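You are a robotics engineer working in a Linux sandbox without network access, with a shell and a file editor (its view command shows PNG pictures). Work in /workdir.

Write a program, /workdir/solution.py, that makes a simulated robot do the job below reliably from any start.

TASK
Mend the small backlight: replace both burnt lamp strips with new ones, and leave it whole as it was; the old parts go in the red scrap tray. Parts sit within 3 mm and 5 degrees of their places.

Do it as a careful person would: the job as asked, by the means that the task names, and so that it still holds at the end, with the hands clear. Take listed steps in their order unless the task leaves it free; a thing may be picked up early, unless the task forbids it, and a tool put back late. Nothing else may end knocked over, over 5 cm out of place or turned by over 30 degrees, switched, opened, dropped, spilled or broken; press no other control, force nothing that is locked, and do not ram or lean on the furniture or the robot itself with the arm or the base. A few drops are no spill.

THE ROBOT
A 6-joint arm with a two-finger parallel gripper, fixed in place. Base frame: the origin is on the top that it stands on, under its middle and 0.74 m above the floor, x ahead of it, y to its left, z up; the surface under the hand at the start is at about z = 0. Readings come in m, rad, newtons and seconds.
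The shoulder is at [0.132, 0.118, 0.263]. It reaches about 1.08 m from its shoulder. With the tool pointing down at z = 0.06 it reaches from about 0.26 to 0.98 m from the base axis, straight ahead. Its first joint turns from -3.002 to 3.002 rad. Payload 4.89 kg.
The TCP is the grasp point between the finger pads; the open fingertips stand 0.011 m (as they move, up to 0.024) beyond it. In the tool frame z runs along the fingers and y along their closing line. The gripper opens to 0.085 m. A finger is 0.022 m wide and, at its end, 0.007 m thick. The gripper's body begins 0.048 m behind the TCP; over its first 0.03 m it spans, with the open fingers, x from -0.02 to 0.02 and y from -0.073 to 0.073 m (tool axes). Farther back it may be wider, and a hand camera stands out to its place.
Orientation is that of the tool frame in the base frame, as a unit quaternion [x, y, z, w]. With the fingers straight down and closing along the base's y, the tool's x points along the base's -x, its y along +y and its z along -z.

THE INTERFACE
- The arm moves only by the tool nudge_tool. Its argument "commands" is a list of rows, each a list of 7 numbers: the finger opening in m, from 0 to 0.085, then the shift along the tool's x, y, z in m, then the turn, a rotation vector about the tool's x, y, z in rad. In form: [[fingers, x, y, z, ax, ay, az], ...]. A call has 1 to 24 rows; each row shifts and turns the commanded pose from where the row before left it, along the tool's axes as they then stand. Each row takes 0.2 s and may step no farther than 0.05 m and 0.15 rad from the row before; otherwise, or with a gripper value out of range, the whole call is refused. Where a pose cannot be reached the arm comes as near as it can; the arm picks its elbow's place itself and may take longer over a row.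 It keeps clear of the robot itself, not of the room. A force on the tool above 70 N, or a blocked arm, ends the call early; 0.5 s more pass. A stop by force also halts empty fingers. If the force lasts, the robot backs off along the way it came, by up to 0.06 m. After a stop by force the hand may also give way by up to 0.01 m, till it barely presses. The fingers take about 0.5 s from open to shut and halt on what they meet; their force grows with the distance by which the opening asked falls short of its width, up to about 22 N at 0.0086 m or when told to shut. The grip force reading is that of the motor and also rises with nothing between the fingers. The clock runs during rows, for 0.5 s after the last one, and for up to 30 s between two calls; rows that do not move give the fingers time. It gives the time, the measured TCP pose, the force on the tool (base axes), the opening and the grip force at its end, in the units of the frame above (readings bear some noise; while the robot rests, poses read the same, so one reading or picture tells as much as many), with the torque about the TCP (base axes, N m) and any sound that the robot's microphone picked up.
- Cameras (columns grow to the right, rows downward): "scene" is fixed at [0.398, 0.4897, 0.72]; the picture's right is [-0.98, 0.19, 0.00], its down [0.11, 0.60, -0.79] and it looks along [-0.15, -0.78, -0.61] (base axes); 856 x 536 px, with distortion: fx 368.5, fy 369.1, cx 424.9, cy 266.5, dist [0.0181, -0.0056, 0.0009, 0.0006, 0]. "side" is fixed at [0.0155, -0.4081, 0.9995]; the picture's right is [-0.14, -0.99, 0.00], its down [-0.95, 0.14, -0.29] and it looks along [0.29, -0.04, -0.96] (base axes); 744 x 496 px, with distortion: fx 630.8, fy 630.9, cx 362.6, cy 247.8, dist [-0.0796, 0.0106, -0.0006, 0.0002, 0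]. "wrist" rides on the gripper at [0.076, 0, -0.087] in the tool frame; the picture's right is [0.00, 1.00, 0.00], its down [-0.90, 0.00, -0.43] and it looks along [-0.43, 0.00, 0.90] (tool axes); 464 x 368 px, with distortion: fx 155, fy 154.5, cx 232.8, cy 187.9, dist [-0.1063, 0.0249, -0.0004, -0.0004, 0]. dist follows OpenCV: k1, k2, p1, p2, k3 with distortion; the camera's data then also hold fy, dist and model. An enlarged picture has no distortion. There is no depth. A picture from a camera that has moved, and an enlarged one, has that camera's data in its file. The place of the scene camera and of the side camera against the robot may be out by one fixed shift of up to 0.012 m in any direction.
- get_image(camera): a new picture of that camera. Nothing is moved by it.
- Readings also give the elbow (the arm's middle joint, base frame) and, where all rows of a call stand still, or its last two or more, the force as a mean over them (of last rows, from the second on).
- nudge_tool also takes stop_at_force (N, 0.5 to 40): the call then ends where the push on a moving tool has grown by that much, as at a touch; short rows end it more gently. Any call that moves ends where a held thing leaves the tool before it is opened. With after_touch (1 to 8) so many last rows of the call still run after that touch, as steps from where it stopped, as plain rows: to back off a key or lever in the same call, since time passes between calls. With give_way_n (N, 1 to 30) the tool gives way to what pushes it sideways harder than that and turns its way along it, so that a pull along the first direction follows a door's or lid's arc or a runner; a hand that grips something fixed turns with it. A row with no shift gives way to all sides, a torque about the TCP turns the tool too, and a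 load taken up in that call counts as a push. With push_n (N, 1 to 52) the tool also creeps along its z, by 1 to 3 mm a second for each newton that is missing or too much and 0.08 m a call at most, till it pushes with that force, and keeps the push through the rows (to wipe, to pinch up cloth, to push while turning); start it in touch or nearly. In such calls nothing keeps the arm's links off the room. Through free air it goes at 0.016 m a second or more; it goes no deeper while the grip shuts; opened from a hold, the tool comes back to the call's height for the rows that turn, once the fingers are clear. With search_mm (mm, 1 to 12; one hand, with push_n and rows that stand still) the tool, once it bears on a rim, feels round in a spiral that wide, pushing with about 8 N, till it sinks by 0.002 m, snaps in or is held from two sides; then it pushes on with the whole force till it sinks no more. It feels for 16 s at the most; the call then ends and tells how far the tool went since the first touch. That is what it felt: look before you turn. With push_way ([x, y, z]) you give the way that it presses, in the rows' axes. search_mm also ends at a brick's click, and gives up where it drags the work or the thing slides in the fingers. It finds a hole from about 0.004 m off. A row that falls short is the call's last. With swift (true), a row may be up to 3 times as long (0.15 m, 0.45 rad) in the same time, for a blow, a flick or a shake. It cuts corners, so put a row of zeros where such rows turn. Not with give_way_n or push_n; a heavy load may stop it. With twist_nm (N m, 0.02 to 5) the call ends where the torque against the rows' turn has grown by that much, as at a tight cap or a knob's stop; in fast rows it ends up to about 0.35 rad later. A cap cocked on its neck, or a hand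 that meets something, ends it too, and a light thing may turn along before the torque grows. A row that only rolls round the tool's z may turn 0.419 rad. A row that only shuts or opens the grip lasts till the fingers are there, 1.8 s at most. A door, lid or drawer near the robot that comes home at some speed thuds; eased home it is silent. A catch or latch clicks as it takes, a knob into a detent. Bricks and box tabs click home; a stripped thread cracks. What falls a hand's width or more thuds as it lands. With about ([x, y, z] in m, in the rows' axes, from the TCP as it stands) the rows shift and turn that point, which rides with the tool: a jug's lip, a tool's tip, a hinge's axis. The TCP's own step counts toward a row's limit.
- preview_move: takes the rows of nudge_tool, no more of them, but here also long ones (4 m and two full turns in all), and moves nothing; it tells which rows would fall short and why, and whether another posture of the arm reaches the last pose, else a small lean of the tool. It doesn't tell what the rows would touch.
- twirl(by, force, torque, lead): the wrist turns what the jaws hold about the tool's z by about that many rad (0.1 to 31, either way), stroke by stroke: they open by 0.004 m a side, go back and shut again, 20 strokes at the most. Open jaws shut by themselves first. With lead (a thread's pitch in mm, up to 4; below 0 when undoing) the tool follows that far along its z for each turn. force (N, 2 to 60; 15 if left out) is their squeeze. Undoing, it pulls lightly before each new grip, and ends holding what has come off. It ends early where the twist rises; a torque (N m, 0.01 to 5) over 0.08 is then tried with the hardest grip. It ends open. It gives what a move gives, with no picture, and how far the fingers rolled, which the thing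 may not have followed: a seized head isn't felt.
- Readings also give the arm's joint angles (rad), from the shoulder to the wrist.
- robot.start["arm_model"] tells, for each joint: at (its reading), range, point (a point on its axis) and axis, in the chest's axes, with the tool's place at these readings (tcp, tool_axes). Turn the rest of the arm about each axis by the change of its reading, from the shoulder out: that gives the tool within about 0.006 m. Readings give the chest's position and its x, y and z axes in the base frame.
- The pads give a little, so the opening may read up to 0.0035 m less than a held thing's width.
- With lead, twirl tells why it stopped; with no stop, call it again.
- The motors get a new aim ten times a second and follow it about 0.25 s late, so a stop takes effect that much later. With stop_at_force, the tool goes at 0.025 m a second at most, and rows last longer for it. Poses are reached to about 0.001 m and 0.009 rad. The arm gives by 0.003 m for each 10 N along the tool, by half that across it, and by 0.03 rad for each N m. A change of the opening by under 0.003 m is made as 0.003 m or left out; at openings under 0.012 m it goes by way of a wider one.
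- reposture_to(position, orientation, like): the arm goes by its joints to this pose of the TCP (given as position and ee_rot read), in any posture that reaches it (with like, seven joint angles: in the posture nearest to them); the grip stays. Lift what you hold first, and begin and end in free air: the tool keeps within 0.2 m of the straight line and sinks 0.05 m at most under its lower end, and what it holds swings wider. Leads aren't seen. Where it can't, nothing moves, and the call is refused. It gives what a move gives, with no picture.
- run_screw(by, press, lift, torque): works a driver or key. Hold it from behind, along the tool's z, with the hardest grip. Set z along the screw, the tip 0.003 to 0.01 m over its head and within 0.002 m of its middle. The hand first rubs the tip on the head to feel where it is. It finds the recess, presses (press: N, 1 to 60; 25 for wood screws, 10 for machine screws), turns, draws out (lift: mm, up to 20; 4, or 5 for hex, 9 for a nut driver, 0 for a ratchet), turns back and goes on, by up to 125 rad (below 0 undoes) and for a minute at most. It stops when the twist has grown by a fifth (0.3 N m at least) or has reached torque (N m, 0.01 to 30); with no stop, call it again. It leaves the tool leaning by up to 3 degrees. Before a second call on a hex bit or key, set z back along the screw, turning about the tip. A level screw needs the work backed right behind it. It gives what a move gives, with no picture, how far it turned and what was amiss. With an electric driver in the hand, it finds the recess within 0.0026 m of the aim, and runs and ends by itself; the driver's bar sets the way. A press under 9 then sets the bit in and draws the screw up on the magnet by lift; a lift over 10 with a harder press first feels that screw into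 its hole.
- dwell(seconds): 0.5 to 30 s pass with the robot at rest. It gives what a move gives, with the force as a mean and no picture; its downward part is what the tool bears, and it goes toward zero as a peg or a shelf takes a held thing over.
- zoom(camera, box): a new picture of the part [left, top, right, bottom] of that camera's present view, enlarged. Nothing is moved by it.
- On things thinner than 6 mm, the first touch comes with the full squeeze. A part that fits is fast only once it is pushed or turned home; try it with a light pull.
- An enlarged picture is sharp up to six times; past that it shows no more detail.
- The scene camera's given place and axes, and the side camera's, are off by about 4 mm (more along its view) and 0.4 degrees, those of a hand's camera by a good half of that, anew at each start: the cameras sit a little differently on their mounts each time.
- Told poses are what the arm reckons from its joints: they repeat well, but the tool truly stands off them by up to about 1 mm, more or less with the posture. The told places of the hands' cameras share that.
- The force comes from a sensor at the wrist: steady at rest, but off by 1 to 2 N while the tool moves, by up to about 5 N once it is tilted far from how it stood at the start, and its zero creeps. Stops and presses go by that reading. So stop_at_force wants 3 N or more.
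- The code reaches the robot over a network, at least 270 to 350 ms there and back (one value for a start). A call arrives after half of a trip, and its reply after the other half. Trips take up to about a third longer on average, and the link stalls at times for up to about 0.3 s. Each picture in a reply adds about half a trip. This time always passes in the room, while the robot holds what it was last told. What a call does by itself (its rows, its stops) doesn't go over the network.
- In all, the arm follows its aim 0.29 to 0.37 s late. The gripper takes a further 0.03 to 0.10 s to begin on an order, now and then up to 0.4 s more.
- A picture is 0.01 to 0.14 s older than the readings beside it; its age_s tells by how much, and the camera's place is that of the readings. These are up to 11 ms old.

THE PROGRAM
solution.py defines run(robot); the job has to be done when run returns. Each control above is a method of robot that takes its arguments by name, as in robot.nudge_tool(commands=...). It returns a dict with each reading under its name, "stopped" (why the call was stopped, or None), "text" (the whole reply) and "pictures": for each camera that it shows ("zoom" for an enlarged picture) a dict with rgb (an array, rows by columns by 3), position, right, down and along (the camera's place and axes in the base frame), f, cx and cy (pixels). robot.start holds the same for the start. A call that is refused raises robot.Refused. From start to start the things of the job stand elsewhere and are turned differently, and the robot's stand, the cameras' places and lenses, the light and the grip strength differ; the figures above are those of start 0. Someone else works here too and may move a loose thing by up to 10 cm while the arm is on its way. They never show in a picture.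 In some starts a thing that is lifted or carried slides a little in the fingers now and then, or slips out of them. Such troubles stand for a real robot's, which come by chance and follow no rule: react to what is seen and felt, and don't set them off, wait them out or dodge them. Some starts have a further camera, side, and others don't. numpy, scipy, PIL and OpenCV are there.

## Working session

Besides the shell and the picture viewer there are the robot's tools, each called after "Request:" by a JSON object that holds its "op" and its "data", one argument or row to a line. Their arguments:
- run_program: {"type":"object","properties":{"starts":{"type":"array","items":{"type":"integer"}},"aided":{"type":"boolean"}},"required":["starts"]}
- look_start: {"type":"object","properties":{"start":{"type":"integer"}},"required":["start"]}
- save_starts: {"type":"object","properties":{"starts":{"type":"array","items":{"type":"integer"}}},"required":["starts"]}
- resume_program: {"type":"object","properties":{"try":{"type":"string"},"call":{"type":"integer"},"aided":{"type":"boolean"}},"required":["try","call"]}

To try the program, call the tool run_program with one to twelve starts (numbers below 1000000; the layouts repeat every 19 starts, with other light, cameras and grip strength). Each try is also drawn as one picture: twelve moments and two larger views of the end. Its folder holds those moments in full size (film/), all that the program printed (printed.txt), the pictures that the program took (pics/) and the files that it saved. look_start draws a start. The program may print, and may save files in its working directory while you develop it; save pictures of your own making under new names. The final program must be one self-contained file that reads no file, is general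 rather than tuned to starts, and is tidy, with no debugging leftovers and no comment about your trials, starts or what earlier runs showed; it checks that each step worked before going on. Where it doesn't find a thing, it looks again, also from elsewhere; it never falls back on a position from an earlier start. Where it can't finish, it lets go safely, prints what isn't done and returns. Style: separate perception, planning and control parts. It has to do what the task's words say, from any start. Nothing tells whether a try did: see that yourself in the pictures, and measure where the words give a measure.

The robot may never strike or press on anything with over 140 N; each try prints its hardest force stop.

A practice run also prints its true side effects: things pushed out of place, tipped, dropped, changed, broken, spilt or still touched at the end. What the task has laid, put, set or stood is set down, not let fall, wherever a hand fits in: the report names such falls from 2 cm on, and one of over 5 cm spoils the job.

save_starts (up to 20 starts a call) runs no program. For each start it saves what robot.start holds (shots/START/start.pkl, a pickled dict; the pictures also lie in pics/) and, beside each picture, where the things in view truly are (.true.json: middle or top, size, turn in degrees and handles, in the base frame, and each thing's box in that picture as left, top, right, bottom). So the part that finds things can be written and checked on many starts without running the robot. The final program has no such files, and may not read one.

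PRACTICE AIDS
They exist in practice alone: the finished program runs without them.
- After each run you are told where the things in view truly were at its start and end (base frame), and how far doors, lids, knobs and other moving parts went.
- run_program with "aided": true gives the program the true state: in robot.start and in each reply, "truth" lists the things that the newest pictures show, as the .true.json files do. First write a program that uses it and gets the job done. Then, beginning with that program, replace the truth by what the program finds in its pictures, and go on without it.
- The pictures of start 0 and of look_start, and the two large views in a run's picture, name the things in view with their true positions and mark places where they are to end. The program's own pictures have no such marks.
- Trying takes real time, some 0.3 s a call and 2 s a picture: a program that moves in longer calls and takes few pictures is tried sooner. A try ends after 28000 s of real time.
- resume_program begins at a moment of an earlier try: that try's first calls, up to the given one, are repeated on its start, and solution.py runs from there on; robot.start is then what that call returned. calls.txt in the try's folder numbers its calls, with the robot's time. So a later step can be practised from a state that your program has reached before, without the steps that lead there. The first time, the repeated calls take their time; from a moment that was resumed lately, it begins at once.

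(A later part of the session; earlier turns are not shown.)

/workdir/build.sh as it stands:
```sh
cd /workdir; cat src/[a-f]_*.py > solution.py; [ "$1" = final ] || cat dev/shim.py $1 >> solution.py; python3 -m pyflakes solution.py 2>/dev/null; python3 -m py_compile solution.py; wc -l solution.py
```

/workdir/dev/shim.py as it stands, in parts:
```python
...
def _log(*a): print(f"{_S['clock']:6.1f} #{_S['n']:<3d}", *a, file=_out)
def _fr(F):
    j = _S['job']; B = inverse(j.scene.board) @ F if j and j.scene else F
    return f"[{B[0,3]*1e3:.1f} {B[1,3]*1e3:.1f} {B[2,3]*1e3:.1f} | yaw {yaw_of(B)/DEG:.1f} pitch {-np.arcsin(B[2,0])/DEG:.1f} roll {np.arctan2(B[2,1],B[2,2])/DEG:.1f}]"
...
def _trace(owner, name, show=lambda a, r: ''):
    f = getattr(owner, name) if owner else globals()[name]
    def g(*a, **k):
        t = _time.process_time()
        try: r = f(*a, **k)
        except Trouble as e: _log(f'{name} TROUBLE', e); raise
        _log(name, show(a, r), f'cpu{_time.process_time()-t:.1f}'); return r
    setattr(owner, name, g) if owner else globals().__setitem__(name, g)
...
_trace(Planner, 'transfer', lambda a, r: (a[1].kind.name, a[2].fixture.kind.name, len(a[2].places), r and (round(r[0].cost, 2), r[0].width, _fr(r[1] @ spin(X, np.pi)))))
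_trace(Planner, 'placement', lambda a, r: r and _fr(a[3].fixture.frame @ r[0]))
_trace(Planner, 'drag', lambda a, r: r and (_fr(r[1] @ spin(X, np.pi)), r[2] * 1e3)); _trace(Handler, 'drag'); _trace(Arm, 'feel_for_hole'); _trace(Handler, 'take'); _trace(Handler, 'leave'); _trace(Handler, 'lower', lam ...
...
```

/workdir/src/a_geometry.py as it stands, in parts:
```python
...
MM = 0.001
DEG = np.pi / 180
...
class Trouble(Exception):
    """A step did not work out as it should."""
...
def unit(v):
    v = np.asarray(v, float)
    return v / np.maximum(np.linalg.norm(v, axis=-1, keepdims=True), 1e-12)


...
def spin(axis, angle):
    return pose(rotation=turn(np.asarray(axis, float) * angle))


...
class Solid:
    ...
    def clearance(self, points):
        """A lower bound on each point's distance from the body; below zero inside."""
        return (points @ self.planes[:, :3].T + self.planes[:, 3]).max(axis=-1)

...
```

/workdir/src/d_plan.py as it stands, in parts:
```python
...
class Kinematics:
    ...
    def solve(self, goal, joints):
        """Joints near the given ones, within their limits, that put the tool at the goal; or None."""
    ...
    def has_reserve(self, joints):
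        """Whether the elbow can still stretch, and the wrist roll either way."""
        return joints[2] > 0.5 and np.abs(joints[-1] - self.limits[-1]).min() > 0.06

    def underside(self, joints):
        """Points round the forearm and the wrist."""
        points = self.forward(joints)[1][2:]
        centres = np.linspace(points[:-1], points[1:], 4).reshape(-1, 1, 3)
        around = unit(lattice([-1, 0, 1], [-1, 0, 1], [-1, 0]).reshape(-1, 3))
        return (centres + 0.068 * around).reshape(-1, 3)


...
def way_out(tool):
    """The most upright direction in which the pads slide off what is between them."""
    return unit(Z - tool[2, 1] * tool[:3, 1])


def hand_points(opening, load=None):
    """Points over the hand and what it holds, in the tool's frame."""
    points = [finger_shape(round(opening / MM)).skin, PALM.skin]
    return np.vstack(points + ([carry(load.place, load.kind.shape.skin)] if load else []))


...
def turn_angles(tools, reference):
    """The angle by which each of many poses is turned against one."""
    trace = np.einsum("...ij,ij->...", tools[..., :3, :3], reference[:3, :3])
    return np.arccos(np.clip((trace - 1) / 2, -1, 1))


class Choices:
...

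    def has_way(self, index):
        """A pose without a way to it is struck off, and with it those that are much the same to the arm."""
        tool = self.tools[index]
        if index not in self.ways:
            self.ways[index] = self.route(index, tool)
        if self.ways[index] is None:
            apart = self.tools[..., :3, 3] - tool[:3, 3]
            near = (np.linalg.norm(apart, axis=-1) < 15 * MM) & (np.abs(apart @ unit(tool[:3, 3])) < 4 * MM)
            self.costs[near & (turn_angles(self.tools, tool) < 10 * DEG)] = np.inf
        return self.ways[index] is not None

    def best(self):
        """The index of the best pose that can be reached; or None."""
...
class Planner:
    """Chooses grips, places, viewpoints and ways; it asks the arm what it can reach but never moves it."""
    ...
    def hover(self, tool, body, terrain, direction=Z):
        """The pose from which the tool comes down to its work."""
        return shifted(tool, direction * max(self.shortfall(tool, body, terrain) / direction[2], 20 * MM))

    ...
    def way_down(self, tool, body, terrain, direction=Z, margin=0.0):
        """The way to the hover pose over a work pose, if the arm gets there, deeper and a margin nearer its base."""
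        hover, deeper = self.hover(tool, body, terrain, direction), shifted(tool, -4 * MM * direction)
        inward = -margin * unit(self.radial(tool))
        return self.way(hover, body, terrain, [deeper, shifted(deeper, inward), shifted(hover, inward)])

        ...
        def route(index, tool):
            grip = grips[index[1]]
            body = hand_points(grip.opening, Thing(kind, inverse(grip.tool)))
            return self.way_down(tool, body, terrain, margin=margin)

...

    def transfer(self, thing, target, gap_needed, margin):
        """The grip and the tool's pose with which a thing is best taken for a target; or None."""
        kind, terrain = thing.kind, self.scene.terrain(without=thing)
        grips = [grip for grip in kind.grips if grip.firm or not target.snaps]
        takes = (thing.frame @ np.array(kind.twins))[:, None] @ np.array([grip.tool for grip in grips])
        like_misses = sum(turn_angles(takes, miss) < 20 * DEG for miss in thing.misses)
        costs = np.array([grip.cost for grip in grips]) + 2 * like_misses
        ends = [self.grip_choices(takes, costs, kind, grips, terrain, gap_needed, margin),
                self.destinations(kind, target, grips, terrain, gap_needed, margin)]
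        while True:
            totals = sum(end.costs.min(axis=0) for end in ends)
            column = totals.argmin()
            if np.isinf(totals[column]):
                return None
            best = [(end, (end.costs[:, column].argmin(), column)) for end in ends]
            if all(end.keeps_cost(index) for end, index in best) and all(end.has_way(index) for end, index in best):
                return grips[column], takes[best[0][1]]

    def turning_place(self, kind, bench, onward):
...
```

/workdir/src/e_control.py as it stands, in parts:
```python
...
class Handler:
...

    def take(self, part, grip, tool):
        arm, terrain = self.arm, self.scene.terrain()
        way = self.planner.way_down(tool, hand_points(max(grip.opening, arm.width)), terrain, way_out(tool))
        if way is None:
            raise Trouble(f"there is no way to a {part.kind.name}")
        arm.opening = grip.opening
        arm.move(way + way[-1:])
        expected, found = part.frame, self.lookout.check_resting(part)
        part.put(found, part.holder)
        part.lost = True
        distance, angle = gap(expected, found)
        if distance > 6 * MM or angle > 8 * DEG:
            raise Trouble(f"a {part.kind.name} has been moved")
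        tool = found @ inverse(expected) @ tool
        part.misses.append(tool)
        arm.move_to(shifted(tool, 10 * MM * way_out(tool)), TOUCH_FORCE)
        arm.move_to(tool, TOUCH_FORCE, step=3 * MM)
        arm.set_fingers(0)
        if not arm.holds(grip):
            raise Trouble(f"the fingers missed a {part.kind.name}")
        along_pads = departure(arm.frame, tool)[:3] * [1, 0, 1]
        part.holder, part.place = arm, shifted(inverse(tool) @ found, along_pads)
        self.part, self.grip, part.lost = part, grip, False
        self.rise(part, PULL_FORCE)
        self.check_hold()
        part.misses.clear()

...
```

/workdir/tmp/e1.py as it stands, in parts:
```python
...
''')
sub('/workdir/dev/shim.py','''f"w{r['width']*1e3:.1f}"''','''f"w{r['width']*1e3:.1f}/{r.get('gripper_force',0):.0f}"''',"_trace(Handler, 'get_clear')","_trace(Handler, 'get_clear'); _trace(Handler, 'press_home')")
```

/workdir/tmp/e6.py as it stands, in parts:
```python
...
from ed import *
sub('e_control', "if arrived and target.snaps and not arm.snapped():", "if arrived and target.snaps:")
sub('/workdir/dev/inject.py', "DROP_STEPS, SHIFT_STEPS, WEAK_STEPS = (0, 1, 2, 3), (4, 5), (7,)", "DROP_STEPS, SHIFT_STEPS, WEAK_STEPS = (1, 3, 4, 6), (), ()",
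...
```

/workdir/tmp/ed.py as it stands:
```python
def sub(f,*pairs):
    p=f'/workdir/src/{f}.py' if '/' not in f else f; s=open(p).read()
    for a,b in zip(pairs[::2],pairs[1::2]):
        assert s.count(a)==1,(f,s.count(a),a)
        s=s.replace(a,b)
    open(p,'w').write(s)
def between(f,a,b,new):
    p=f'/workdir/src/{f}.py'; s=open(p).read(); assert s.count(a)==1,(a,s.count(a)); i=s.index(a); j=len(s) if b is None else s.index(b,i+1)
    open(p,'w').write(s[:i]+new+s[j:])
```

```bash
cd /workdir && python3 - <<'E'
import sys; sys.path.insert(0,'tmp')
from ed import sub
sub('d_plan',
'''    def has_way(self, index):
        """A pose without a way to it is struck off, and with it those that are much the same to the arm."""
        tool = self.tools[index]
        if index not in self.ways:
            self.ways[index] = self.route(index, tool)
        if self.ways[index] is None:
            apart = self.tools[..., :3, 3] - tool[:3, 3]
            near = (np.linalg.norm(apart, axis=-1) < 15 * MM) & (np.abs(apart @ unit(tool[:3, 3])) < 4 * MM)
            self.costs[near & (turn_angles(self.tools, tool) < 10 * DEG)] = np.inf
        return self.ways[index] is not None
''','''    def strike_off(self, tool):
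        """Rule out a pose, and with it those that are much the same to the arm."""
        apart = self.tools[..., :3, 3] - tool[:3, 3]
        near = (np.linalg.norm(apart, axis=-1) < 15 * MM) & (np.abs(apart @ unit(tool[:3, 3])) < 4 * MM)
        self.costs[near & (turn_angles(self.tools, tool) < 10 * DEG)] = np.inf

    def has_way(self, index):
        if index not in self.ways:
            self.ways[index] = self.route(index, self.tools[index])
        if self.ways[index] is None:
            self.strike_off(self.tools[index])
        return self.ways[index] is not None
''',
'''    def transfer(self, thing, target, gap_needed, margin):
        """The grip and the tool's pose with which a thing is best taken for a target; or None."""
''','''    def approach(self, tool, grip):
        """The way of the empty hand to over a grip; or None."""
        body = hand_points(max(grip.opening, self.arm.width))
        return self.way_down(tool, body, self.scene.terrain(), way_out(tool))

    def transfer(self, thing, target, gap_needed, margin):
        """How a thing is best taken for a target: the grip, the tool's pose and the way to over it; or None."""
''',
'''                return grips[column], takes[best[0][1]]
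''','''                grip, tool = grips[column], takes[best[0][1]]
                way = self.approach(tool, grip)
                if way:
                    return grip, tool, way
                ends[0].strike_off(tool)
''')
sub('e_control',
'''    def take(self, part, grip, tool):
        arm, terrain = self.arm, self.scene.terrain()
        way = self.planner.way_down(tool, hand_points(max(grip.opening, arm.width)), terrain, way_out(tool))
        if way is None:
            raise Trouble(f"there is no way to a {part.kind.name}")
        arm.opening''','''    def take(self, part, grip, tool, way):
        arm = self.arm
        arm.opening''')
sub('/workdir/dev/shim.py', "_trace(Planner, 'placement',", "_trace(Planner, 'approach', lambda a, r: ('ok' if r else 'NONE', _fr(a[1] @ spin(X, np.pi)), np.round(a[0].arm.kinematics.solve(a[0].hover(a[1], hand_points(a[2].opening), a[0].scene.terrain(), way_out(a[1])), a[0].arm.joints) if False else 0, 2)))\n_trace(Planner, 'placement',")
E
cat > dev/why.py <<'E'

_ac = Planner.arm_clear
def _arm_clear(s, way, beyond, terrain):
    r = _ac(s, way, beyond, terrain)
    if not r and _S.get('why'):
        j, k = s.arm.joints, s.arm.kinematics
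        for c, tool in enumerate([*way, *beyond], 1):
            j = k.solve(tool, j)
            if j is None: _log('   why: no solution', c, len(way)); break
            if terrain.clearance(k.underside(j)) < 0: _log('   why: underside', c, len(way)); break
            if c >= len(way) and not k.has_reserve(j): _log('   why: reserve', c, len(way), np.round(j, 3).tolist()); break
    return r
Planner.arm_clear = _arm_clear
_ap = Planner.approach
def _approach(s, tool, grip):
    _S['why'] = True
    try: return _ap(s, tool, grip)
    finally: _S['why'] = False
Planner.approach = _approach
E
sh build.sh dev/why.py
```

```text
1936 solution.py
```

Request:
{"op": "run_program", "data": {
  "starts": [403,422,413,410],
  "aided": true
}}

```text
start 403: the program ran to its end; ended at 369 s after 229 calls; force stops 0; side effects: none; picture: runs/026_start403/film.png
truly, at the start (base frame, m): white lamp strip middle [0.856, -0.319, 0.015], turned 130.0 degrees; spacer peg middle [0.63, -0.236, 0.03], turned 180.0 degrees; white lamp strip middle [0.53, -0.292, 0.025], turned 180.0 degrees; spacer peg middle [0.53, -0.236, 0.03], turned 180.0 degrees; white lamp strip middle [0.75, -0.317, 0.022], turned 180.0 degrees; spacer peg middle [0.43, -0.236, 0.03], turned 180.0 degrees; white lamp strip middle [0.33, -0.292, 0.025], turned 180.0 degrees; spacer peg middle [0.33, -0.236, 0.03], turned 180.0 degrees; burnt lamp strip middle [0.63, -0.292, 0.025], turned 180.0 degrees; burnt lamp strip middle [0.43, -0.292, 0.025], turned 180.0 degrees; scrap tray top [0.175, -0.292, 0.012], turned 180.0 degrees; leaflet middle [0.404, -0.576, 0.133], turned 178.0 degrees; backlight pan middle [0.48, -0.292, 0.017], turned 180.0 degrees; red scrap tray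 middle [0.175, -0.292, 0.021], turned 180.0 degrees; grey job board middle [0.475, -0.292, 0.01], turned 180.0 degrees
truly, at the end (base frame, m): white lamp strip middle [0.43, -0.292, 0.025], turned -180.0 degrees; spacer peg middle [0.63, -0.236, 0.029], turned 176.0 degrees; white lamp strip middle [0.53, -0.292, 0.025], turned 180.0 degrees; spacer peg middle [0.53, -0.236, 0.03], turned 180.0 degrees; white lamp strip middle [0.63, -0.292, 0.025], turned -180.0 degrees; spacer peg middle [0.43, -0.236, 0.029], turned 180.0 degrees; white lamp strip middle [0.33, -0.292, 0.025], turned 180.0 degrees; spacer peg middle [0.33, -0.236, 0.03], turned 180.0 degrees; burnt lamp strip middle [0.193, -0.305, 0.022], turned 180.0 degrees; burnt lamp strip middle [0.167, -0.304, 0.022], turned -180.0 degrees; scrap tray top [0.175, -0.292, 0.012], turned 180.0 degrees; red scrap tray middle [0.175, -0.292, 0.021], turned 180.0 degrees; backlight pan middle [0.48, -0.292, 0.017], turned 180.0 degrees; grey job board middle [0.475, -0.292, 0.01], turned 180.0 degrees; leaflet middle [0.404, -0.576, 0.133], turned 178.0 degrees
The backlight is mended.

start 422: the program ran to its end; ended at 366 s after 227 calls; force stops 0; side effects: none; picture: runs/026_start422/film.png
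truly, at the start (base frame, m): white lamp strip middle [0.856, -0.319, 0.015], turned 130.0 degrees; spacer peg middle [0.63, -0.236, 0.03], turned 180.0 degrees; white lamp strip middle [0.53, -0.292, 0.025], turned 180.0 degrees; spacer peg middle [0.53, -0.236, 0.03], turned 180.0 degrees; white lamp strip middle [0.75, -0.317, 0.022], turned 180.0 degrees; spacer peg middle [0.43, -0.236, 0.03], turned 180.0 degrees; white lamp strip middle [0.33, -0.292, 0.025], turned 180.0 degrees; spacer peg middle [0.33, -0.236, 0.03], turned 180.0 degrees; burnt lamp strip middle [0.63, -0.292, 0.025], turned 180.0 degrees; burnt lamp strip middle [0.43, -0.292, 0.025], turned 180.0 degrees; scrap tray top [0.175, -0.292, 0.012], turned 180.0 degrees; backlight pan middle [0.48, -0.292, 0.017], turned 180.0 degrees; grey job board middle [0.475, -0.292, 0.01], turned 180.0 degrees; leaflet middle [0.404, -0.576, 0.133], turned 178.0 degrees; red scrap tray middle [0.175, -0.292, 0.021], turned 180.0 degrees
truly, at the end (base frame, m): white lamp strip middle [0.43, -0.292, 0.025], turned -180.0 degrees; spacer peg middle [0.63, -0.236, 0.029], turned -179.0 degrees; white lamp strip middle [0.53, -0.292, 0.025], turned 180.0 degrees; spacer peg middle [0.53, -0.236, 0.03], turned 180.0 degrees; white lamp strip middle [0.63, -0.292, 0.025], turned 180.0 degrees; spacer peg middle [0.43, -0.236, 0.029], turned -179.0 degrees; white lamp strip middle [0.33, -0.292, 0.025], turned 180.0 degrees; spacer peg middle [0.33, -0.236, 0.03], turned 180.0 degrees; burnt lamp strip middle [0.193, -0.306, 0.022], turned 180.0 degrees; burnt lamp strip middle [0.166, -0.305, 0.021], turned 180.0 degrees; scrap tray top [0.175, -0.292, 0.012], turned 180.0 degrees; red scrap tray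 middle [0.175, -0.292, 0.021], turned 180.0 degrees; backlight pan middle [0.48, -0.292, 0.017], turned 180.0 degrees; grey job board middle [0.475, -0.292, 0.01], turned 180.0 degrees; leaflet middle [0.404, -0.576, 0.133], turned 178.0 degrees
The backlight is mended.

start 413: the program ran to its end; ended at 361 s after 225 calls; force stops 0; side effects: none; picture: runs/026_start413/film.png
truly, at the start (base frame, m): white lamp strip middle [0.856, -0.289, 0.015], turned -137.0 degrees; spacer peg middle [0.63, -0.236, 0.03], turned -180.0 degrees; white lamp strip middle [0.53, -0.292, 0.025], turned -180.0 degrees; spacer peg middle [0.53, -0.236, 0.03], turned -180.0 degrees; white lamp strip middle [0.75, -0.317, 0.022], turned 180.0 degrees; spacer peg middle [0.43, -0.236, 0.03], turned -180.0 degrees; white lamp strip middle [0.33, -0.292, 0.025], turned -180.0 degrees; spacer peg middle [0.33, -0.236, 0.03], turned -180.0 degrees; burnt lamp strip middle [0.63, -0.292, 0.025], turned -180.0 degrees; burnt lamp strip middle [0.43, -0.292, 0.025], turned -180.0 degrees; scrap tray top [0.175, -0.292, 0.012], turned -180.0 degrees; leaflet middle [0.45, -0.54, 0.133], turned -180.0 degrees; red scrap tray middle [0.175, -0.292, 0.021], turned -180.0 degrees; backlight pan middle [0.48, -0.292, 0.017], turned -180.0 degrees; grey job board middle [0.475, -0.292, 0.01], turned -180.0 degrees
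truly, at the end (base frame, m): white lamp strip middle [0.43, -0.292, 0.025], turned 180.0 degrees; spacer peg middle [0.63, -0.236, 0.029], turned -178.0 degrees; white lamp strip middle [0.53, -0.292, 0.025], turned 180.0 degrees; spacer peg middle [0.53, -0.236, 0.03], turned 180.0 degrees; white lamp strip middle [0.63, -0.292, 0.025], turned -180.0 degrees; spacer peg middle [0.43, -0.236, 0.029], turned -158.0 degrees; white lamp strip middle [0.33, -0.292, 0.025], turned 180.0 degrees; spacer peg middle [0.33, -0.236, 0.03], turned 180.0 degrees; burnt lamp strip middle [0.192, -0.306, 0.022], turned 180.0 degrees; burnt lamp strip middle [0.166, -0.305, 0.021], turned -180.0 degrees; scrap tray top [0.175, -0.292, 0.012], turned 180.0 degrees; red scrap tray middle [0.175, -0.292, 0.021], turned 180.0 degrees; backlight pan middle [0.48, -0.292, 0.017], turned 180.0 degrees; grey job board middle [0.475, -0.292, 0.01], turned 180.0 degrees; leaflet middle [0.45, -0.54, 0.133], turned -180.0 degrees
The backlight is mended.

start 410: the program ran to its end; ended at 513 s after 310 calls; force stops 0; side effects: none; picture: runs/026_start410/film.png
truly, at the start (base frame, m): white lamp strip middle [0.331, -0.22, 0.022], turned 100.0 degrees; spacer peg middle [0.236, -0.37, 0.03], turned -90.0 degrees; white lamp strip middle [0.292, -0.47, 0.025], turned -90.0 degrees; spacer peg middle [0.236, -0.47, 0.03], turned -90.0 degrees; white lamp strip middle [0.317, -0.25, 0.022], turned -90.0 degrees; spacer peg middle [0.236, -0.57, 0.03], turned -90.0 degrees; white lamp strip middle [0.292, -0.67, 0.025], turned -90.0 degrees; spacer peg middle [0.236, -0.67, 0.03], turned -90.0 degrees; burnt lamp strip middle [0.292, -0.37, 0.025],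 turned -90.0 degrees; burnt lamp strip middle [0.292, -0.57, 0.025], turned -90.0 degrees; scrap tray top [0.292, -0.825, 0.012], turned -90.0 degrees; backlight pan middle [0.292, -0.52, 0.017], turned -90.0 degrees; grey job board middle [0.292, -0.525, 0.01], turned -90.0 degrees; leaflet middle [0.566, -0.577, 0.133], turned -91.0 degrees
truly, at the end (base frame, m): white lamp strip middle [0.292, -0.57, 0.025], turned -90.0 degrees; spacer peg middle [0.236, -0.37, 0.029], turned -121.0 degrees; white lamp strip middle [0.292, -0.47, 0.025], turned -90.0 degrees; spacer peg middle [0.236, -0.47, 0.03], turned -90.0 degrees; white lamp strip middle [0.292, -0.37, 0.025], turned -90.0 degrees; spacer peg middle [0.236, -0.57, 0.029], turned -120.0 degrees; white lamp strip middle [0.292, -0.67, 0.025], turned -90.0 degrees; spacer peg middle [0.236, -0.67, 0.03], turned -90.0 degrees; burnt lamp strip middle [0.307, -0.843, 0.022], turned -90.0 degrees; burnt lamp strip middle [0.28, -0.807, 0.022], turned -90.0 degrees; scrap tray top [0.292, -0.825, 0.012], turned -90.0 degrees; red scrap tray middle [0.292, -0.825, 0.021], turned -90.0 degrees; backlight pan middle [0.292, -0.52, 0.017], turned -90.0 degrees; grey job board middle [0.292, -0.525, 0.01], turned -90.0 degrees; leaflet middle [0.566, -0.577, 0.133], turned -91.0 degrees
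The backlight is mended.
```

```bash
cd /workdir && for r in runs/026_*; do echo == $r; grep -h "why:\|approach.*NONE\|TROUBLE" $r/log.txt | cut -c1-150 | head -12; done; grep -h "transfer ('new" runs/026_start403/log.txt | cut -c1-190
```

```text
== runs/026_start403
  73.1 #39     why: no solution 4 24
  73.1 #39     why: no solution 5 26
 277.4 #172    why: reserve 26 26 [-0.515, 1.249, 0.479, 1.595, 1.649, 1.926]
 277.4 #172    why: no solution 20 33
 277.4 #172    why: reserve 38 38 [-0.515, 1.249, 0.479, 1.595, 1.649, 1.926]
 277.4 #172    why: no solution 25 45
 277.4 #172    why: no solution 33 72
 277.4 #172    why: no solution 41 84
 277.4 #172 approach ('NONE', '[-379.3 27.8 36.8 | yaw -139.3 pitch 6.9 roll 5.7]', np.int64(0)) cpu0.3
== runs/026_start410
 273.8 #174 take TROUBLE a new strip is not where it was expected
== runs/026_start413
== runs/026_start422
  74.1 #39     why: no solution 4 23
  74.1 #39     why: no solution 5 25
 145.2 #84  transfer ('new strip', 'backlight', 1, (np.float64(0.24), 0.018000000000000002, '[-269.8 25.3 43.5 | yaw -90.0 pitch 0.1 roll 0.0]')) cpu0.3
 277.4 #175 transfer ('new strip', 'backlight', 1, (np.float64(0.32), 0.018000000000000002, '[-375.6 31.3 39.7 | yaw -140.8 pitch -8.1 roll 5.7]')) cpu0.8
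```

```bash
cd /workdir && sh build.sh final && rm -rf tmp/src_v7 && cp -r src tmp/src_v7 && tail -12 solution.py
```

```text
1841 solution.py
        self.arm.opening = FULLY_OPEN
        self.arm.move_to(shifted(self.arm.frame, Z * max(0.2 - self.arm.frame[2, 3], 0)))


def run(robot):
    job = Job(robot)
    for stage in (job.mend, job.withdraw):
        try:
            stage()
        except (Trouble, robot.Refused) as trouble:
            print(f"Stopped: {trouble}.")
    print("Not done: " + "; ".join(job.to_do) + "." if job.to_do else "The backlight is mended.")
```

Request:
{"op": "run_program", "data": {
  "starts": [500,501,502,503,504,505,506,507,508,509,510,511],
  "aided": false
}}

```text
start 500: the program ran to its end; ended at 423 s after 258 calls; force stops 0; side effects: none; picture: runs/027_start500/film.png
truly, at the start (base frame, m): white lamp strip middle [0.338, -0.144, 0.015], turned 142.0 degrees; spacer peg middle [0.236, -0.37, 0.03], turned -90.0 degrees; white lamp strip middle [0.292, -0.47, 0.025], turned -90.0 degrees; spacer peg middle [0.236, -0.47, 0.03], turned -90.0 degrees; white lamp strip middle [0.395, -0.277, 0.017], turned -107.0 degrees; spacer peg middle [0.236, -0.57, 0.03], turned -90.0 degrees; white lamp strip middle [0.292, -0.67, 0.025], turned -90.0 degrees; spacer peg middle [0.236, -0.67, 0.03], turned -90.0 degrees; burnt lamp strip middle [0.292, -0.37, 0.025], turned -90.0 degrees; burnt lamp strip middle [0.292, -0.57, 0.025], turned -90.0 degrees; scrap tray top [0.292, -0.825, 0.012], turned -90.0 degrees
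truly, at the end (base frame, m): white lamp strip middle [0.292, -0.37, 0.025], turned -90.0 degrees; spacer peg middle [0.236, -0.37, 0.029], turned -114.0 degrees; white lamp strip middle [0.292, -0.47, 0.025], turned -90.0 degrees; spacer peg middle [0.236, -0.47, 0.03], turned -90.0 degrees; white lamp strip middle [0.292, -0.57, 0.025], turned -90.0 degrees; spacer peg middle [0.236, -0.57, 0.029], turned -120.0 degrees; white lamp strip middle [0.292, -0.67, 0.025], turned -90.0 degrees; spacer peg middle [0.236, -0.67, 0.03], turned -90.0 degrees; burnt lamp strip middle [0.304, -0.844, 0.022], turned -90.0 degrees; burnt lamp strip middle [0.278, -0.808, 0.022], turned -90.0 degrees; scrap tray top [0.292, -0.825, 0.012], turned -90.0 degrees; red scrap tray middle [0.292, -0.825, 0.021], turned -90.0 degrees; backlight pan middle [0.292, -0.52, 0.017], turned -90.0 degrees; grey job board middle [0.292, -0.525, 0.01], turned -90.0 degrees; leaflet middle [0.565, -0.563, 0.133], turned -91.0 degrees
The backlight is mended.

start 501: the program ran to its end; ended at 366 s after 224 calls; force stops 0; side effects: none; picture: runs/027_start501/film.png
truly, at the start (base frame, m): white lamp strip middle [0.317, -0.14, 0.022], turned -90.0 degrees; spacer peg middle [0.236, -0.32, 0.03], turned -90.0 degrees; white lamp strip middle [0.292, -0.42, 0.025], turned -90.0 degrees; spacer peg middle [0.236, -0.42, 0.03], turned -90.0 degrees; white lamp strip middle [0.317, -0.2, 0.022], turned -90.0 degrees; spacer peg middle [0.236, -0.52, 0.03], turned -90.0 degrees; white lamp strip middle [0.292, -0.62, 0.025], turned -90.0 degrees; spacer peg middle [0.236, -0.62, 0.03], turned -90.0 degrees; burnt lamp strip middle [0.292, -0.32, 0.025], turned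 -90.0 degrees; burnt lamp strip middle [0.292, -0.52, 0.025], turned -90.0 degrees; scrap tray top [0.292, -0.775, 0.012], turned -90.0 degrees; leaflet middle [0.57, -0.443, 0.133], turned -86.0 degrees
truly, at the end (base frame, m): white lamp strip middle [0.292, -0.52, 0.025], turned -90.0 degrees; spacer peg middle [0.236, -0.32, 0.03], turned -89.0 degrees; white lamp strip middle [0.292, -0.42, 0.025], turned -90.0 degrees; spacer peg middle [0.236, -0.42, 0.03], turned -90.0 degrees; white lamp strip middle [0.292, -0.32, 0.025], turned -90.0 degrees; spacer peg middle [0.236, -0.52, 0.029], turned -90.0 degrees; white lamp strip middle [0.292, -0.62, 0.025], turned -90.0 degrees; spacer peg middle [0.236, -0.62, 0.03], turned -90.0 degrees; burnt lamp strip middle [0.305, -0.793, 0.022], turned -90.0 degrees; burnt lamp strip middle [0.279, -0.757, 0.022], turned -90.0 degrees; scrap tray top [0.292, -0.775, 0.012], turned -90.0 degrees; red scrap tray middle [0.292, -0.775, 0.021], turned -90.0 degrees; backlight pan middle [0.292, -0.47, 0.017], turned -90.0 degrees; grey job board middle [0.292, -0.475, 0.01], turned -90.0 degrees
truly, parts that move: brown mailer right inner wall turns from 90 (shut) to 0 (open) degrees: 0 at the start, 0 to 0 on the way, 0 at the end
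The backlight is mended.

start 502: the program ran to its end; ended at 368 s after 226 calls; force stops 0; side effects: none; picture: runs/027_start502/film.png
truly, at the start (base frame, m): white lamp strip middle [0.862, -0.315, 0.01], turned -163.0 degrees; spacer peg middle [0.63, -0.236, 0.03], turned -180.0 degrees; white lamp strip middle [0.53, -0.292, 0.025], turned -180.0 degrees; spacer peg middle [0.53, -0.236, 0.03], turned -180.0 degrees; white lamp strip middle [0.75, -0.317, 0.022], turned -180.0 degrees; spacer peg middle [0.43, -0.236, 0.03], turned -180.0 degrees; white lamp strip middle [0.33, -0.292, 0.025], turned -180.0 degrees; spacer peg middle [0.33, -0.236, 0.03], turned -180.0 degrees; burnt lamp strip middle [0.63, -0.292, 0.025], turned -180.0 degrees; burnt lamp strip middle [0.43, -0.292, 0.025], turned -180.0 degrees; scrap tray top [0.175, -0.292, 0.012], turned -180.0 degrees
truly, at the end (base frame, m): white lamp strip middle [0.63, -0.292, 0.025], turned 180.0 degrees; spacer peg middle [0.63, -0.236, 0.029], turned -180.0 degrees; white lamp strip middle [0.53, -0.292, 0.025], turned -180.0 degrees; spacer peg middle [0.53, -0.236, 0.03], turned -180.0 degrees; white lamp strip middle [0.43, -0.292, 0.025], turned 180.0 degrees; spacer peg middle [0.43, -0.236, 0.029], turned -179.0 degrees; white lamp strip middle [0.33, -0.292, 0.025], turned -180.0 degrees; spacer peg middle [0.33, -0.236, 0.03], turned -180.0 degrees; burnt lamp strip middle [0.193, -0.306, 0.022], turned -180.0 degrees; burnt lamp strip middle [0.166, -0.305, 0.021], turned -180.0 degrees; scrap tray top [0.175, -0.292, 0.012], turned -180.0 degrees; red scrap tray middle [0.175, -0.292, 0.021], turned -180.0 degrees; backlight pan middle [0.48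, -0.292, 0.017], turned -180.0 degrees; grey job board middle [0.475, -0.292, 0.01], turned -180.0 degrees; leaflet middle [0.514, -0.554, 0.133], turned 176.0 degrees
The backlight is mended.

start 503: the program ran to its end; ended at 374 s after 226 calls; force stops 0; side effects: none; picture: runs/027_start503/film.png
truly, at the start (base frame, m): white lamp strip middle [0.364, -0.145, 0.017], turned 135.0 degrees; spacer peg middle [0.236, -0.37, 0.03], turned -90.0 degrees; white lamp strip middle [0.292, -0.47, 0.025], turned -90.0 degrees; spacer peg middle [0.236, -0.47, 0.03], turned -90.0 degrees; white lamp strip middle [0.317, -0.25, 0.022], turned -90.0 degrees; spacer peg middle [0.236, -0.57, 0.03], turned -90.0 degrees; white lamp strip middle [0.292, -0.67, 0.025], turned -90.0 degrees; spacer peg middle [0.236, -0.67, 0.03], turned -90.0 degrees; burnt lamp strip middle [0.292, -0.37, 0.025], turned -90.0 degrees; burnt lamp strip middle [0.292, -0.57, 0.025], turned -90.0 degrees; scrap tray top [0.292, -0.825, 0.012], turned -90.0 degrees; leaflet middle [0.561, -0.54, 0.133], turned -87.0 degrees
truly, at the end (base frame, m): white lamp strip middle [0.292, -0.369, 0.025], turned -90.0 degrees; spacer peg middle [0.236, -0.369, 0.029], turned -120.0 degrees; white lamp strip middle [0.292, -0.469, 0.025], turned -90.0 degrees; spacer peg middle [0.236, -0.469, 0.03], turned -90.0 degrees; white lamp strip middle [0.292, -0.569, 0.025], turned -90.0 degrees; spacer peg middle [0.236, -0.569, 0.029], turned -120.0 degrees; white lamp strip middle [0.292, -0.669, 0.025], turned -90.0 degrees; spacer peg middle [0.236, -0.669, 0.03], turned -90.0 degrees; burnt lamp strip middle [0.305, -0.844, 0.022], turned -90.0 degrees; burnt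 lamp strip middle [0.28, -0.807, 0.022], turned -90.0 degrees; scrap tray top [0.292, -0.825, 0.012], turned -90.0 degrees; red scrap tray middle [0.292, -0.825, 0.021], turned -90.0 degrees; backlight pan middle [0.292, -0.519, 0.017], turned -90.0 degrees; grey job board middle [0.292, -0.525, 0.01], turned -90.0 degrees; leaflet middle [0.561, -0.54, 0.133], turned -87.0 degrees
The backlight is mended.

start 504: the program ran to its end; ended at 370 s after 233 calls; force stops 0; side effects: none; picture: runs/027_start504/film.png
truly, at the start (base frame, m): white lamp strip middle [0.3, -0.153, 0.018], turned -102.0 degrees; spacer peg middle [0.236, -0.37, 0.03], turned -90.0 degrees; white lamp strip middle [0.292, -0.47, 0.025], turned -90.0 degrees; spacer peg middle [0.236, -0.47, 0.03], turned -90.0 degrees; white lamp strip middle [0.361, -0.22, 0.018], turned 81.0 degrees; spacer peg middle [0.236, -0.57, 0.03], turned -90.0 degrees; white lamp strip middle [0.292, -0.67, 0.025], turned -90.0 degrees; spacer peg middle [0.236, -0.67, 0.03], turned -90.0 degrees; burnt lamp strip middle [0.292, -0.37, 0.025], turned -90.0 degrees; burnt lamp strip middle [0.292, -0.57, 0.025], turned -90.0 degrees; scrap tray top [0.292, -0.825, 0.012], turned -90.0 degrees
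truly, at the end (base frame, m): white lamp strip middle [0.292, -0.37, 0.025], turned -90.0 degrees; spacer peg middle [0.236, -0.37, 0.03], turned -109.0 degrees; white lamp strip middle [0.292, -0.47, 0.025], turned -90.0 degrees; spacer peg middle [0.236, -0.47, 0.03], turned -90.0 degrees; white lamp strip middle [0.292, -0.57, 0.025], turned -90.0 degrees; spacer peg middle [0.237, -0.57, 0.03], turned -111.0 degrees; white lamp strip middle [0.292, -0.67, 0.025], turned -90.0 degrees; spacer peg middle [0.236, -0.67, 0.03], turned -90.0 degrees; burnt lamp strip middle [0.307, -0.843, 0.022], turned -90.0 degrees; burnt lamp strip middle [0.281, -0.807, 0.022], turned -90.0 degrees; scrap tray top [0.292, -0.825, 0.012], turned -90.0 degrees; red scrap tray middle [0.292, -0.825, 0.021], turned -90.0 degrees; backlight pan middle [0.292, -0.52, 0.017], turned -90.0 degrees; grey job board middle [0.292, -0.525, 0.01], turned -90.0 degrees; leaflet middle [0.575, -0.495, 0.133], turned -92.0 degrees
truly, parts that move: brown mailer right inner wall turns from 90 (shut) to 0 (open) degrees: 0 at the start, 0 to 0 on the way, 0 at the end; brown mailer right wall top turns from 90 (shut) to 0 (open) degrees: 0 at the start, 0 to 0 on the way, 0 at the end; brown mailer right back ear turns from 90 (shut) to 0 (open) degrees: 0 at the start, 0 to 0 on the way, 0 at the end; brown mailer right outer wall turns from 90 (shut) to 0 (open) degrees: -0 at the start, -0 to -0 on the way, -0 at the end
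The backlight is mended.

start 505: the program ran to its end; ended at 549 s after 329 calls; force stops 0; side effects: none; picture: runs/027_start505/film.png
truly, at the start (base frame, m): white lamp strip middle [0.331, -0.22, 0.022], turned 100.0 degrees; spacer peg middle [0.236, -0.37, 0.03], turned -90.0 degrees; white lamp strip middle [0.292, -0.47, 0.025], turned -90.0 degrees; spacer peg middle [0.236, -0.47, 0.03], turned -90.0 degrees; white lamp strip middle [0.317, -0.25, 0.022], turned -90.0 degrees; spacer peg middle [0.236, -0.57, 0.03], turned -90.0 degrees; white lamp strip middle [0.292, -0.67, 0.025], turned -90.0 degrees; spacer peg middle [0.236, -0.67, 0.03], turned -90.0 degrees; burnt lamp strip middle [0.292, -0.37, 0.025], turned -90.0 degrees; burnt lamp strip middle [0.292, -0.57, 0.025], turned -90.0 degrees; scrap tray top [0.292, -0.825, 0.012], turned -90.0 degrees; backlight pan middle [0.292, -0.52, 0.017], turned -90.0 degrees; grey job board middle [0.292, -0.525, 0.01], turned -90.0 degrees; leaflet middle [0.566, -0.577, 0.133], turned -91.0 degrees; red scrap tray middle [0.292, -0.825, 0.021], turned -90.0 degrees
truly, at the end (base frame, m): white lamp strip middle [0.292, -0.569, 0.025], turned -90.0 degrees; spacer peg middle [0.236, -0.369, 0.029], turned -116.0 degrees; white lamp strip middle [0.292, -0.469, 0.025], turned -90.0 degrees; spacer peg middle [0.236, -0.469, 0.03], turned -90.0 degrees; white lamp strip middle [0.292, -0.369, 0.025], turned -90.0 degrees; spacer peg middle [0.236, -0.569, 0.03], turned -122.0 degrees; white lamp strip middle [0.292, -0.669, 0.025], turned -90.0 degrees; spacer peg middle [0.236, -0.669, 0.03], turned -90.0 degrees; burnt lamp strip middle [0.306, -0.843, 0.022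], turned -90.0 degrees; burnt lamp strip middle [0.279, -0.807, 0.022], turned -90.0 degrees; scrap tray top [0.292, -0.825, 0.012], turned -90.0 degrees; red scrap tray middle [0.292, -0.825, 0.021], turned -90.0 degrees; backlight pan middle [0.292, -0.519, 0.017], turned -90.0 degrees; grey job board middle [0.292, -0.525, 0.01], turned -90.0 degrees; leaflet middle [0.566, -0.577, 0.133], turned -91.0 degrees
The backlight is mended.

start 506: the program ran to its end; ended at 355 s after 226 calls; force stops 0; side effects: none; picture: runs/027_start506/film.png
truly, at the start (base frame, m): white lamp strip middle [0.33, -0.091, 0.013], turned 114.0 degrees; spacer peg middle [0.236, -0.32, 0.03], turned -90.0 degrees; white lamp strip middle [0.292, -0.42, 0.025], turned -90.0 degrees; spacer peg middle [0.236, -0.42, 0.03], turned -90.0 degrees; white lamp strip middle [0.317, -0.2, 0.022], turned -90.0 degrees; spacer peg middle [0.236, -0.52, 0.03], turned -90.0 degrees; white lamp strip middle [0.292, -0.62, 0.025], turned -90.0 degrees; spacer peg middle [0.236, -0.62, 0.03], turned -90.0 degrees; burnt lamp strip middle [0.292, -0.32, 0.025], turned -90.0 degrees; burnt lamp strip middle [0.292, -0.52, 0.025], turned -90.0 degrees; scrap tray top [0.292, -0.775, 0.012], turned -90.0 degrees; leaflet middle [0.557, -0.435, 0.133], turned -88.0 degrees; backlight pan middle [0.292, -0.47, 0.017], turned -90.0 degrees; grey job board middle [0.292, -0.475, 0.01], turned -90.0 degrees
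truly, at the end (base frame, m): white lamp strip middle [0.292, -0.52, 0.025], turned -90.0 degrees; spacer peg middle [0.236, -0.32, 0.029], turned -86.0 degrees; white lamp strip middle [0.292, -0.42, 0.025], turned -90.0 degrees; spacer peg middle [0.236, -0.42, 0.03], turned -90.0 degrees; white lamp strip middle [0.292, -0.32, 0.025], turned -90.0 degrees; spacer peg middle [0.236, -0.52, 0.029], turned -62.0 degrees; white lamp strip middle [0.292, -0.62, 0.025], turned -90.0 degrees; spacer peg middle [0.236, -0.62, 0.03], turned -90.0 degrees; burnt lamp strip middle [0.306, -0.794, 0.022], turned -90.0 degrees; burnt lamp strip middle [0.28, -0.758, 0.022], turned -90.0 degrees; scrap tray top [0.292, -0.775, 0.012], turned -90.0 degrees; red scrap tray middle [0.292, -0.775, 0.021], turned -90.0 degrees; backlight pan middle [0.292, -0.47, 0.017], turned -90.0 degrees; grey job board middle [0.292, -0.475, 0.01], turned -90.0 degrees; leaflet middle [0.557, -0.435, 0.133], turned -88.0 degrees
The backlight is mended.

start 507: the program ran to its end; ended at 371 s after 227 calls; force stops 0; side effects: none; picture: runs/027_start507/film.png
truly, at the start (base frame, m): white lamp strip middle [0.343, -0.142, 0.014], turned 50.0 degrees; spacer peg middle [0.236, -0.37, 0.03], turned -90.0 degrees; white lamp strip middle [0.292, -0.47, 0.025], turned -90.0 degrees; spacer peg middle [0.236, -0.47, 0.03], turned -90.0 degrees; white lamp strip middle [0.317, -0.25, 0.022], turned -90.0 degrees; spacer peg middle [0.236, -0.57, 0.03], turned -90.0 degrees; white lamp strip middle [0.292, -0.67, 0.025], turned -90.0 degrees; spacer peg middle [0.236, -0.67, 0.03], turned -90.0 degrees; burnt lamp strip middle [0.292, -0.37, 0.025], turned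 -90.0 degrees; burnt lamp strip middle [0.292, -0.57, 0.025], turned -90.0 degrees; scrap tray top [0.292, -0.825, 0.012], turned -90.0 degrees
truly, at the end (base frame, m): white lamp strip middle [0.292, -0.57, 0.025], turned -90.0 degrees; spacer peg middle [0.236, -0.37, 0.029], turned -115.0 degrees; white lamp strip middle [0.292, -0.47, 0.025], turned -90.0 degrees; spacer peg middle [0.236, -0.47, 0.03], turned -90.0 degrees; white lamp strip middle [0.292, -0.37, 0.025], turned -90.0 degrees; spacer peg middle [0.236, -0.57, 0.029], turned -111.0 degrees; white lamp strip middle [0.292, -0.67, 0.025], turned -90.0 degrees; spacer peg middle [0.236, -0.67, 0.03], turned -90.0 degrees; burnt lamp strip middle [0.305, -0.844, 0.022], turned -90.0 degrees; burnt lamp strip middle [0.279, -0.807, 0.022], turned -90.0 degrees; scrap tray top [0.292, -0.825, 0.012], turned -90.0 degrees; red scrap tray middle [0.292, -0.825, 0.021], turned -90.0 degrees; backlight pan middle [0.292, -0.52, 0.017], turned -90.0 degrees; grey job board middle [0.292, -0.525, 0.01], turned -90.0 degrees; leaflet middle [0.583, -0.583, 0.133], turned -91.0 degrees
The backlight is mended.

start 508: the program ran to its end; ended at 361 s after 225 calls; force stops 0; side effects: none; picture: runs/027_start508/film.png
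truly, at the start (base frame, m): white lamp strip middle [0.856, -0.289, 0.015], turned -137.0 degrees; spacer peg middle [0.63, -0.236, 0.03], turned -180.0 degrees; white lamp strip middle [0.53, -0.292, 0.025], turned -180.0 degrees; spacer peg middle [0.53, -0.236, 0.03], turned -180.0 degrees; white lamp strip middle [0.75, -0.317, 0.022], turned 180.0 degrees; spacer peg middle [0.43, -0.236, 0.03], turned -180.0 degrees; white lamp strip middle [0.33, -0.292, 0.025], turned -180.0 degrees; spacer peg middle [0.33, -0.236, 0.03], turned -180.0 degrees; burnt lamp strip middle [0.63, -0.292, 0.025], turned -180.0 degrees; burnt lamp strip middle [0.43, -0.292, 0.025], turned -180.0 degrees; scrap tray top [0.175, -0.292, 0.012], turned -180.0 degrees; red scrap tray middle [0.175, -0.292, 0.021], turned -180.0 degrees; backlight pan middle [0.48, -0.292, 0.017], turned -180.0 degrees; leaflet middle [0.45, -0.54, 0.133], turned -180.0 degrees; grey job board middle [0.475, -0.292, 0.01], turned -180.0 degrees
truly, at the end (base frame, m): white lamp strip middle [0.43, -0.292, 0.025], turned 180.0 degrees; spacer peg middle [0.63, -0.236, 0.029], turned 175.0 degrees; white lamp strip middle [0.53, -0.292, 0.025], turned 180.0 degrees; spacer peg middle [0.53, -0.236, 0.03], turned 180.0 degrees; white lamp strip middle [0.63, -0.292, 0.025], turned -180.0 degrees; spacer peg middle [0.43, -0.236, 0.029], turned 177.0 degrees; white lamp strip middle [0.33, -0.292, 0.025], turned 180.0 degrees; spacer peg middle [0.33, -0.236, 0.03], turned 180.0 degrees; burnt lamp strip middle [0.193, -0.306, 0.022], turned -180.0 degrees; burnt lamp strip middle [0.165, -0.306, 0.022], turned -180.0 degrees; scrap tray top [0.175, -0.292, 0.012], turned 180.0 degrees; red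 scrap tray middle [0.175, -0.292, 0.021], turned 180.0 degrees; backlight pan middle [0.48, -0.292, 0.017], turned 180.0 degrees; grey job board middle [0.475, -0.292, 0.01], turned 180.0 degrees; leaflet middle [0.45, -0.54, 0.133], turned -180.0 degrees
The backlight is mended.

start 509: the program ran to its end; ended at 362 s after 225 calls; force stops 0; side effects: none; picture: runs/027_start509/film.png
truly, at the start (base frame, m): white lamp strip middle [0.398, -0.16, 0.018], turned 122.0 degrees; spacer peg middle [0.236, -0.37, 0.03], turned -90.0 degrees; white lamp strip middle [0.292, -0.47, 0.025], turned -90.0 degrees; spacer peg middle [0.236, -0.47, 0.03], turned -90.0 degrees; white lamp strip middle [0.317, -0.25, 0.022], turned -90.0 degrees; spacer peg middle [0.236, -0.57, 0.03], turned -90.0 degrees; white lamp strip middle [0.292, -0.67, 0.025], turned -90.0 degrees; spacer peg middle [0.236, -0.67, 0.03], turned -90.0 degrees; burnt lamp strip middle [0.292, -0.37, 0.025], turned -90.0 degrees; burnt lamp strip middle [0.292, -0.57, 0.025], turned -90.0 degrees; scrap tray top [0.292, -0.825, 0.012], turned -90.0 degrees; backlight pan middle [0.292, -0.52, 0.017], turned -90.0 degrees; grey job board middle [0.292, -0.525, 0.01], turned -90.0 degrees
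truly, at the end (base frame, m): white lamp strip middle [0.292, -0.57, 0.025], turned -90.0 degrees; spacer peg middle [0.236, -0.37, 0.03], turned -117.0 degrees; white lamp strip middle [0.292, -0.47, 0.025], turned -90.0 degrees; spacer peg middle [0.236, -0.47, 0.03], turned -90.0 degrees; white lamp strip middle [0.292, -0.37, 0.025], turned -90.0 degrees; spacer peg middle [0.236, -0.57, 0.029], turned -122.0 degrees; white lamp strip middle [0.292, -0.67, 0.025], turned -90.0 degrees; spacer peg middle [0.236, -0.67, 0.03], turned -90.0 degrees; burnt lamp strip middle [0.307, -0.844, 0.022], turned -90.0 degrees; burnt lamp strip middle [0.279, -0.808, 0.022], turned -90.0 degrees; scrap tray top [0.292, -0.825, 0.012], turned -90.0 degrees; red scrap tray middle [0.292, -0.825, 0.021], turned -90.0 degrees; backlight pan middle [0.292, -0.52, 0.017], turned -90.0 degrees; grey job board middle [0.292, -0.525, 0.01], turned -90.0 degrees; leaflet middle [0.565, -0.507, 0.133], turned -87.0 degrees
The backlight is mended.

start 510: the program ran to its end; ended at 356 s after 224 calls; force stops 0; side effects: none; picture: runs/027_start510/film.png
truly, at the start (base frame, m): white lamp strip middle [0.317, -0.19, 0.022], turned -90.0 degrees; spacer peg middle [0.236, -0.37, 0.03], turned -90.0 degrees; white lamp strip middle [0.292, -0.47, 0.025], turned -90.0 degrees; spacer peg middle [0.236, -0.47, 0.03], turned -90.0 degrees; white lamp strip middle [0.317, -0.25, 0.022], turned -90.0 degrees; spacer peg middle [0.236, -0.57, 0.03], turned -90.0 degrees; white lamp strip middle [0.292, -0.67, 0.025], turned -90.0 degrees; spacer peg middle [0.236, -0.67, 0.03], turned -90.0 degrees; burnt lamp strip middle [0.292, -0.37, 0.025], turned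 -90.0 degrees; burnt lamp strip middle [0.292, -0.57, 0.025], turned -90.0 degrees; scrap tray top [0.292, -0.825, 0.012], turned -90.0 degrees; backlight pan middle [0.292, -0.52, 0.017], turned -90.0 degrees; grey job board middle [0.292, -0.525, 0.01], turned -90.0 degrees; leaflet middle [0.569, -0.534, 0.133], turned -87.0 degrees
truly, at the end (base frame, m): white lamp strip middle [0.292, -0.57, 0.025], turned -90.0 degrees; spacer peg middle [0.236, -0.37, 0.029], turned -120.0 degrees; white lamp strip middle [0.292, -0.47, 0.025], turned -90.0 degrees; spacer peg middle [0.236, -0.47, 0.03], turned -90.0 degrees; white lamp strip middle [0.292, -0.37, 0.025], turned -90.0 degrees; spacer peg middle [0.236, -0.57, 0.029], turned -120.0 degrees; white lamp strip middle [0.292, -0.67, 0.025], turned -90.0 degrees; spacer peg middle [0.236, -0.67, 0.03], turned -90.0 degrees; burnt lamp strip middle [0.306, -0.843, 0.022], turned -90.0 degrees; burnt lamp strip middle [0.279, -0.808, 0.022], turned -90.0 degrees; scrap tray top [0.292, -0.825, 0.012], turned -90.0 degrees; red scrap tray middle [0.292, -0.825, 0.021], turned -90.0 degrees; backlight pan middle [0.292, -0.52, 0.017], turned -90.0 degrees; grey job board middle [0.292, -0.525, 0.01], turned -90.0 degrees; leaflet middle [0.569, -0.534, 0.133], turned -87.0 degrees
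The backlight is mended.

start 511: the program ran to its end; ended at 381 s after 232 calls; force stops 0; side effects: none; picture: runs/027_start511/film.png
truly, at the start (base frame, m): white lamp strip middle [0.299, -0.153, 0.018], turned 111.0 degrees; spacer peg middle [0.236, -0.37, 0.03], turned -90.0 degrees; white lamp strip middle [0.292, -0.47, 0.025], turned -90.0 degrees; spacer peg middle [0.236, -0.47, 0.03], turned -90.0 degrees; white lamp strip middle [0.31, -0.221, 0.018], turned 92.0 degrees; spacer peg middle [0.236, -0.57, 0.03], turned -90.0 degrees; white lamp strip middle [0.292, -0.67, 0.025], turned -90.0 degrees; spacer peg middle [0.236, -0.67, 0.03], turned -90.0 degrees; burnt lamp strip middle [0.292, -0.37, 0.025], turned -90.0 degrees; burnt lamp strip middle [0.292, -0.57, 0.025], turned -90.0 degrees; scrap tray top [0.292, -0.825, 0.012], turned -90.0 degrees
truly, at the end (base frame, m): white lamp strip middle [0.292, -0.37, 0.025], turned -90.0 degrees; spacer peg middle [0.236, -0.37, 0.029], turned -132.0 degrees; white lamp strip middle [0.292, -0.47, 0.025], turned -90.0 degrees; spacer peg middle [0.236, -0.47, 0.03], turned -90.0 degrees; white lamp strip middle [0.292, -0.57, 0.025], turned -90.0 degrees; spacer peg middle [0.236, -0.57, 0.029], turned -120.0 degrees; white lamp strip middle [0.292, -0.67, 0.025], turned -90.0 degrees; spacer peg middle [0.236, -0.67, 0.03], turned -90.0 degrees; burnt lamp strip middle [0.307, -0.844, 0.022], turned -90.0 degrees; burnt lamp strip middle [0.281, -0.807, 0.022], turned -90.0 degrees; scrap tray top [0.292, -0.825, 0.012], turned -90.0 degrees; red scrap tray middle [0.292, -0.825, 0.021], turned -90.0 degrees; backlight pan middle [0.292, -0.52, 0.017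], turned -90.0 degrees; grey job board middle [0.292, -0.525, 0.01], turned -90.0 degrees; leaflet middle [0.572, -0.533, 0.133], turned -92.0 degrees
The backlight is mended.
```

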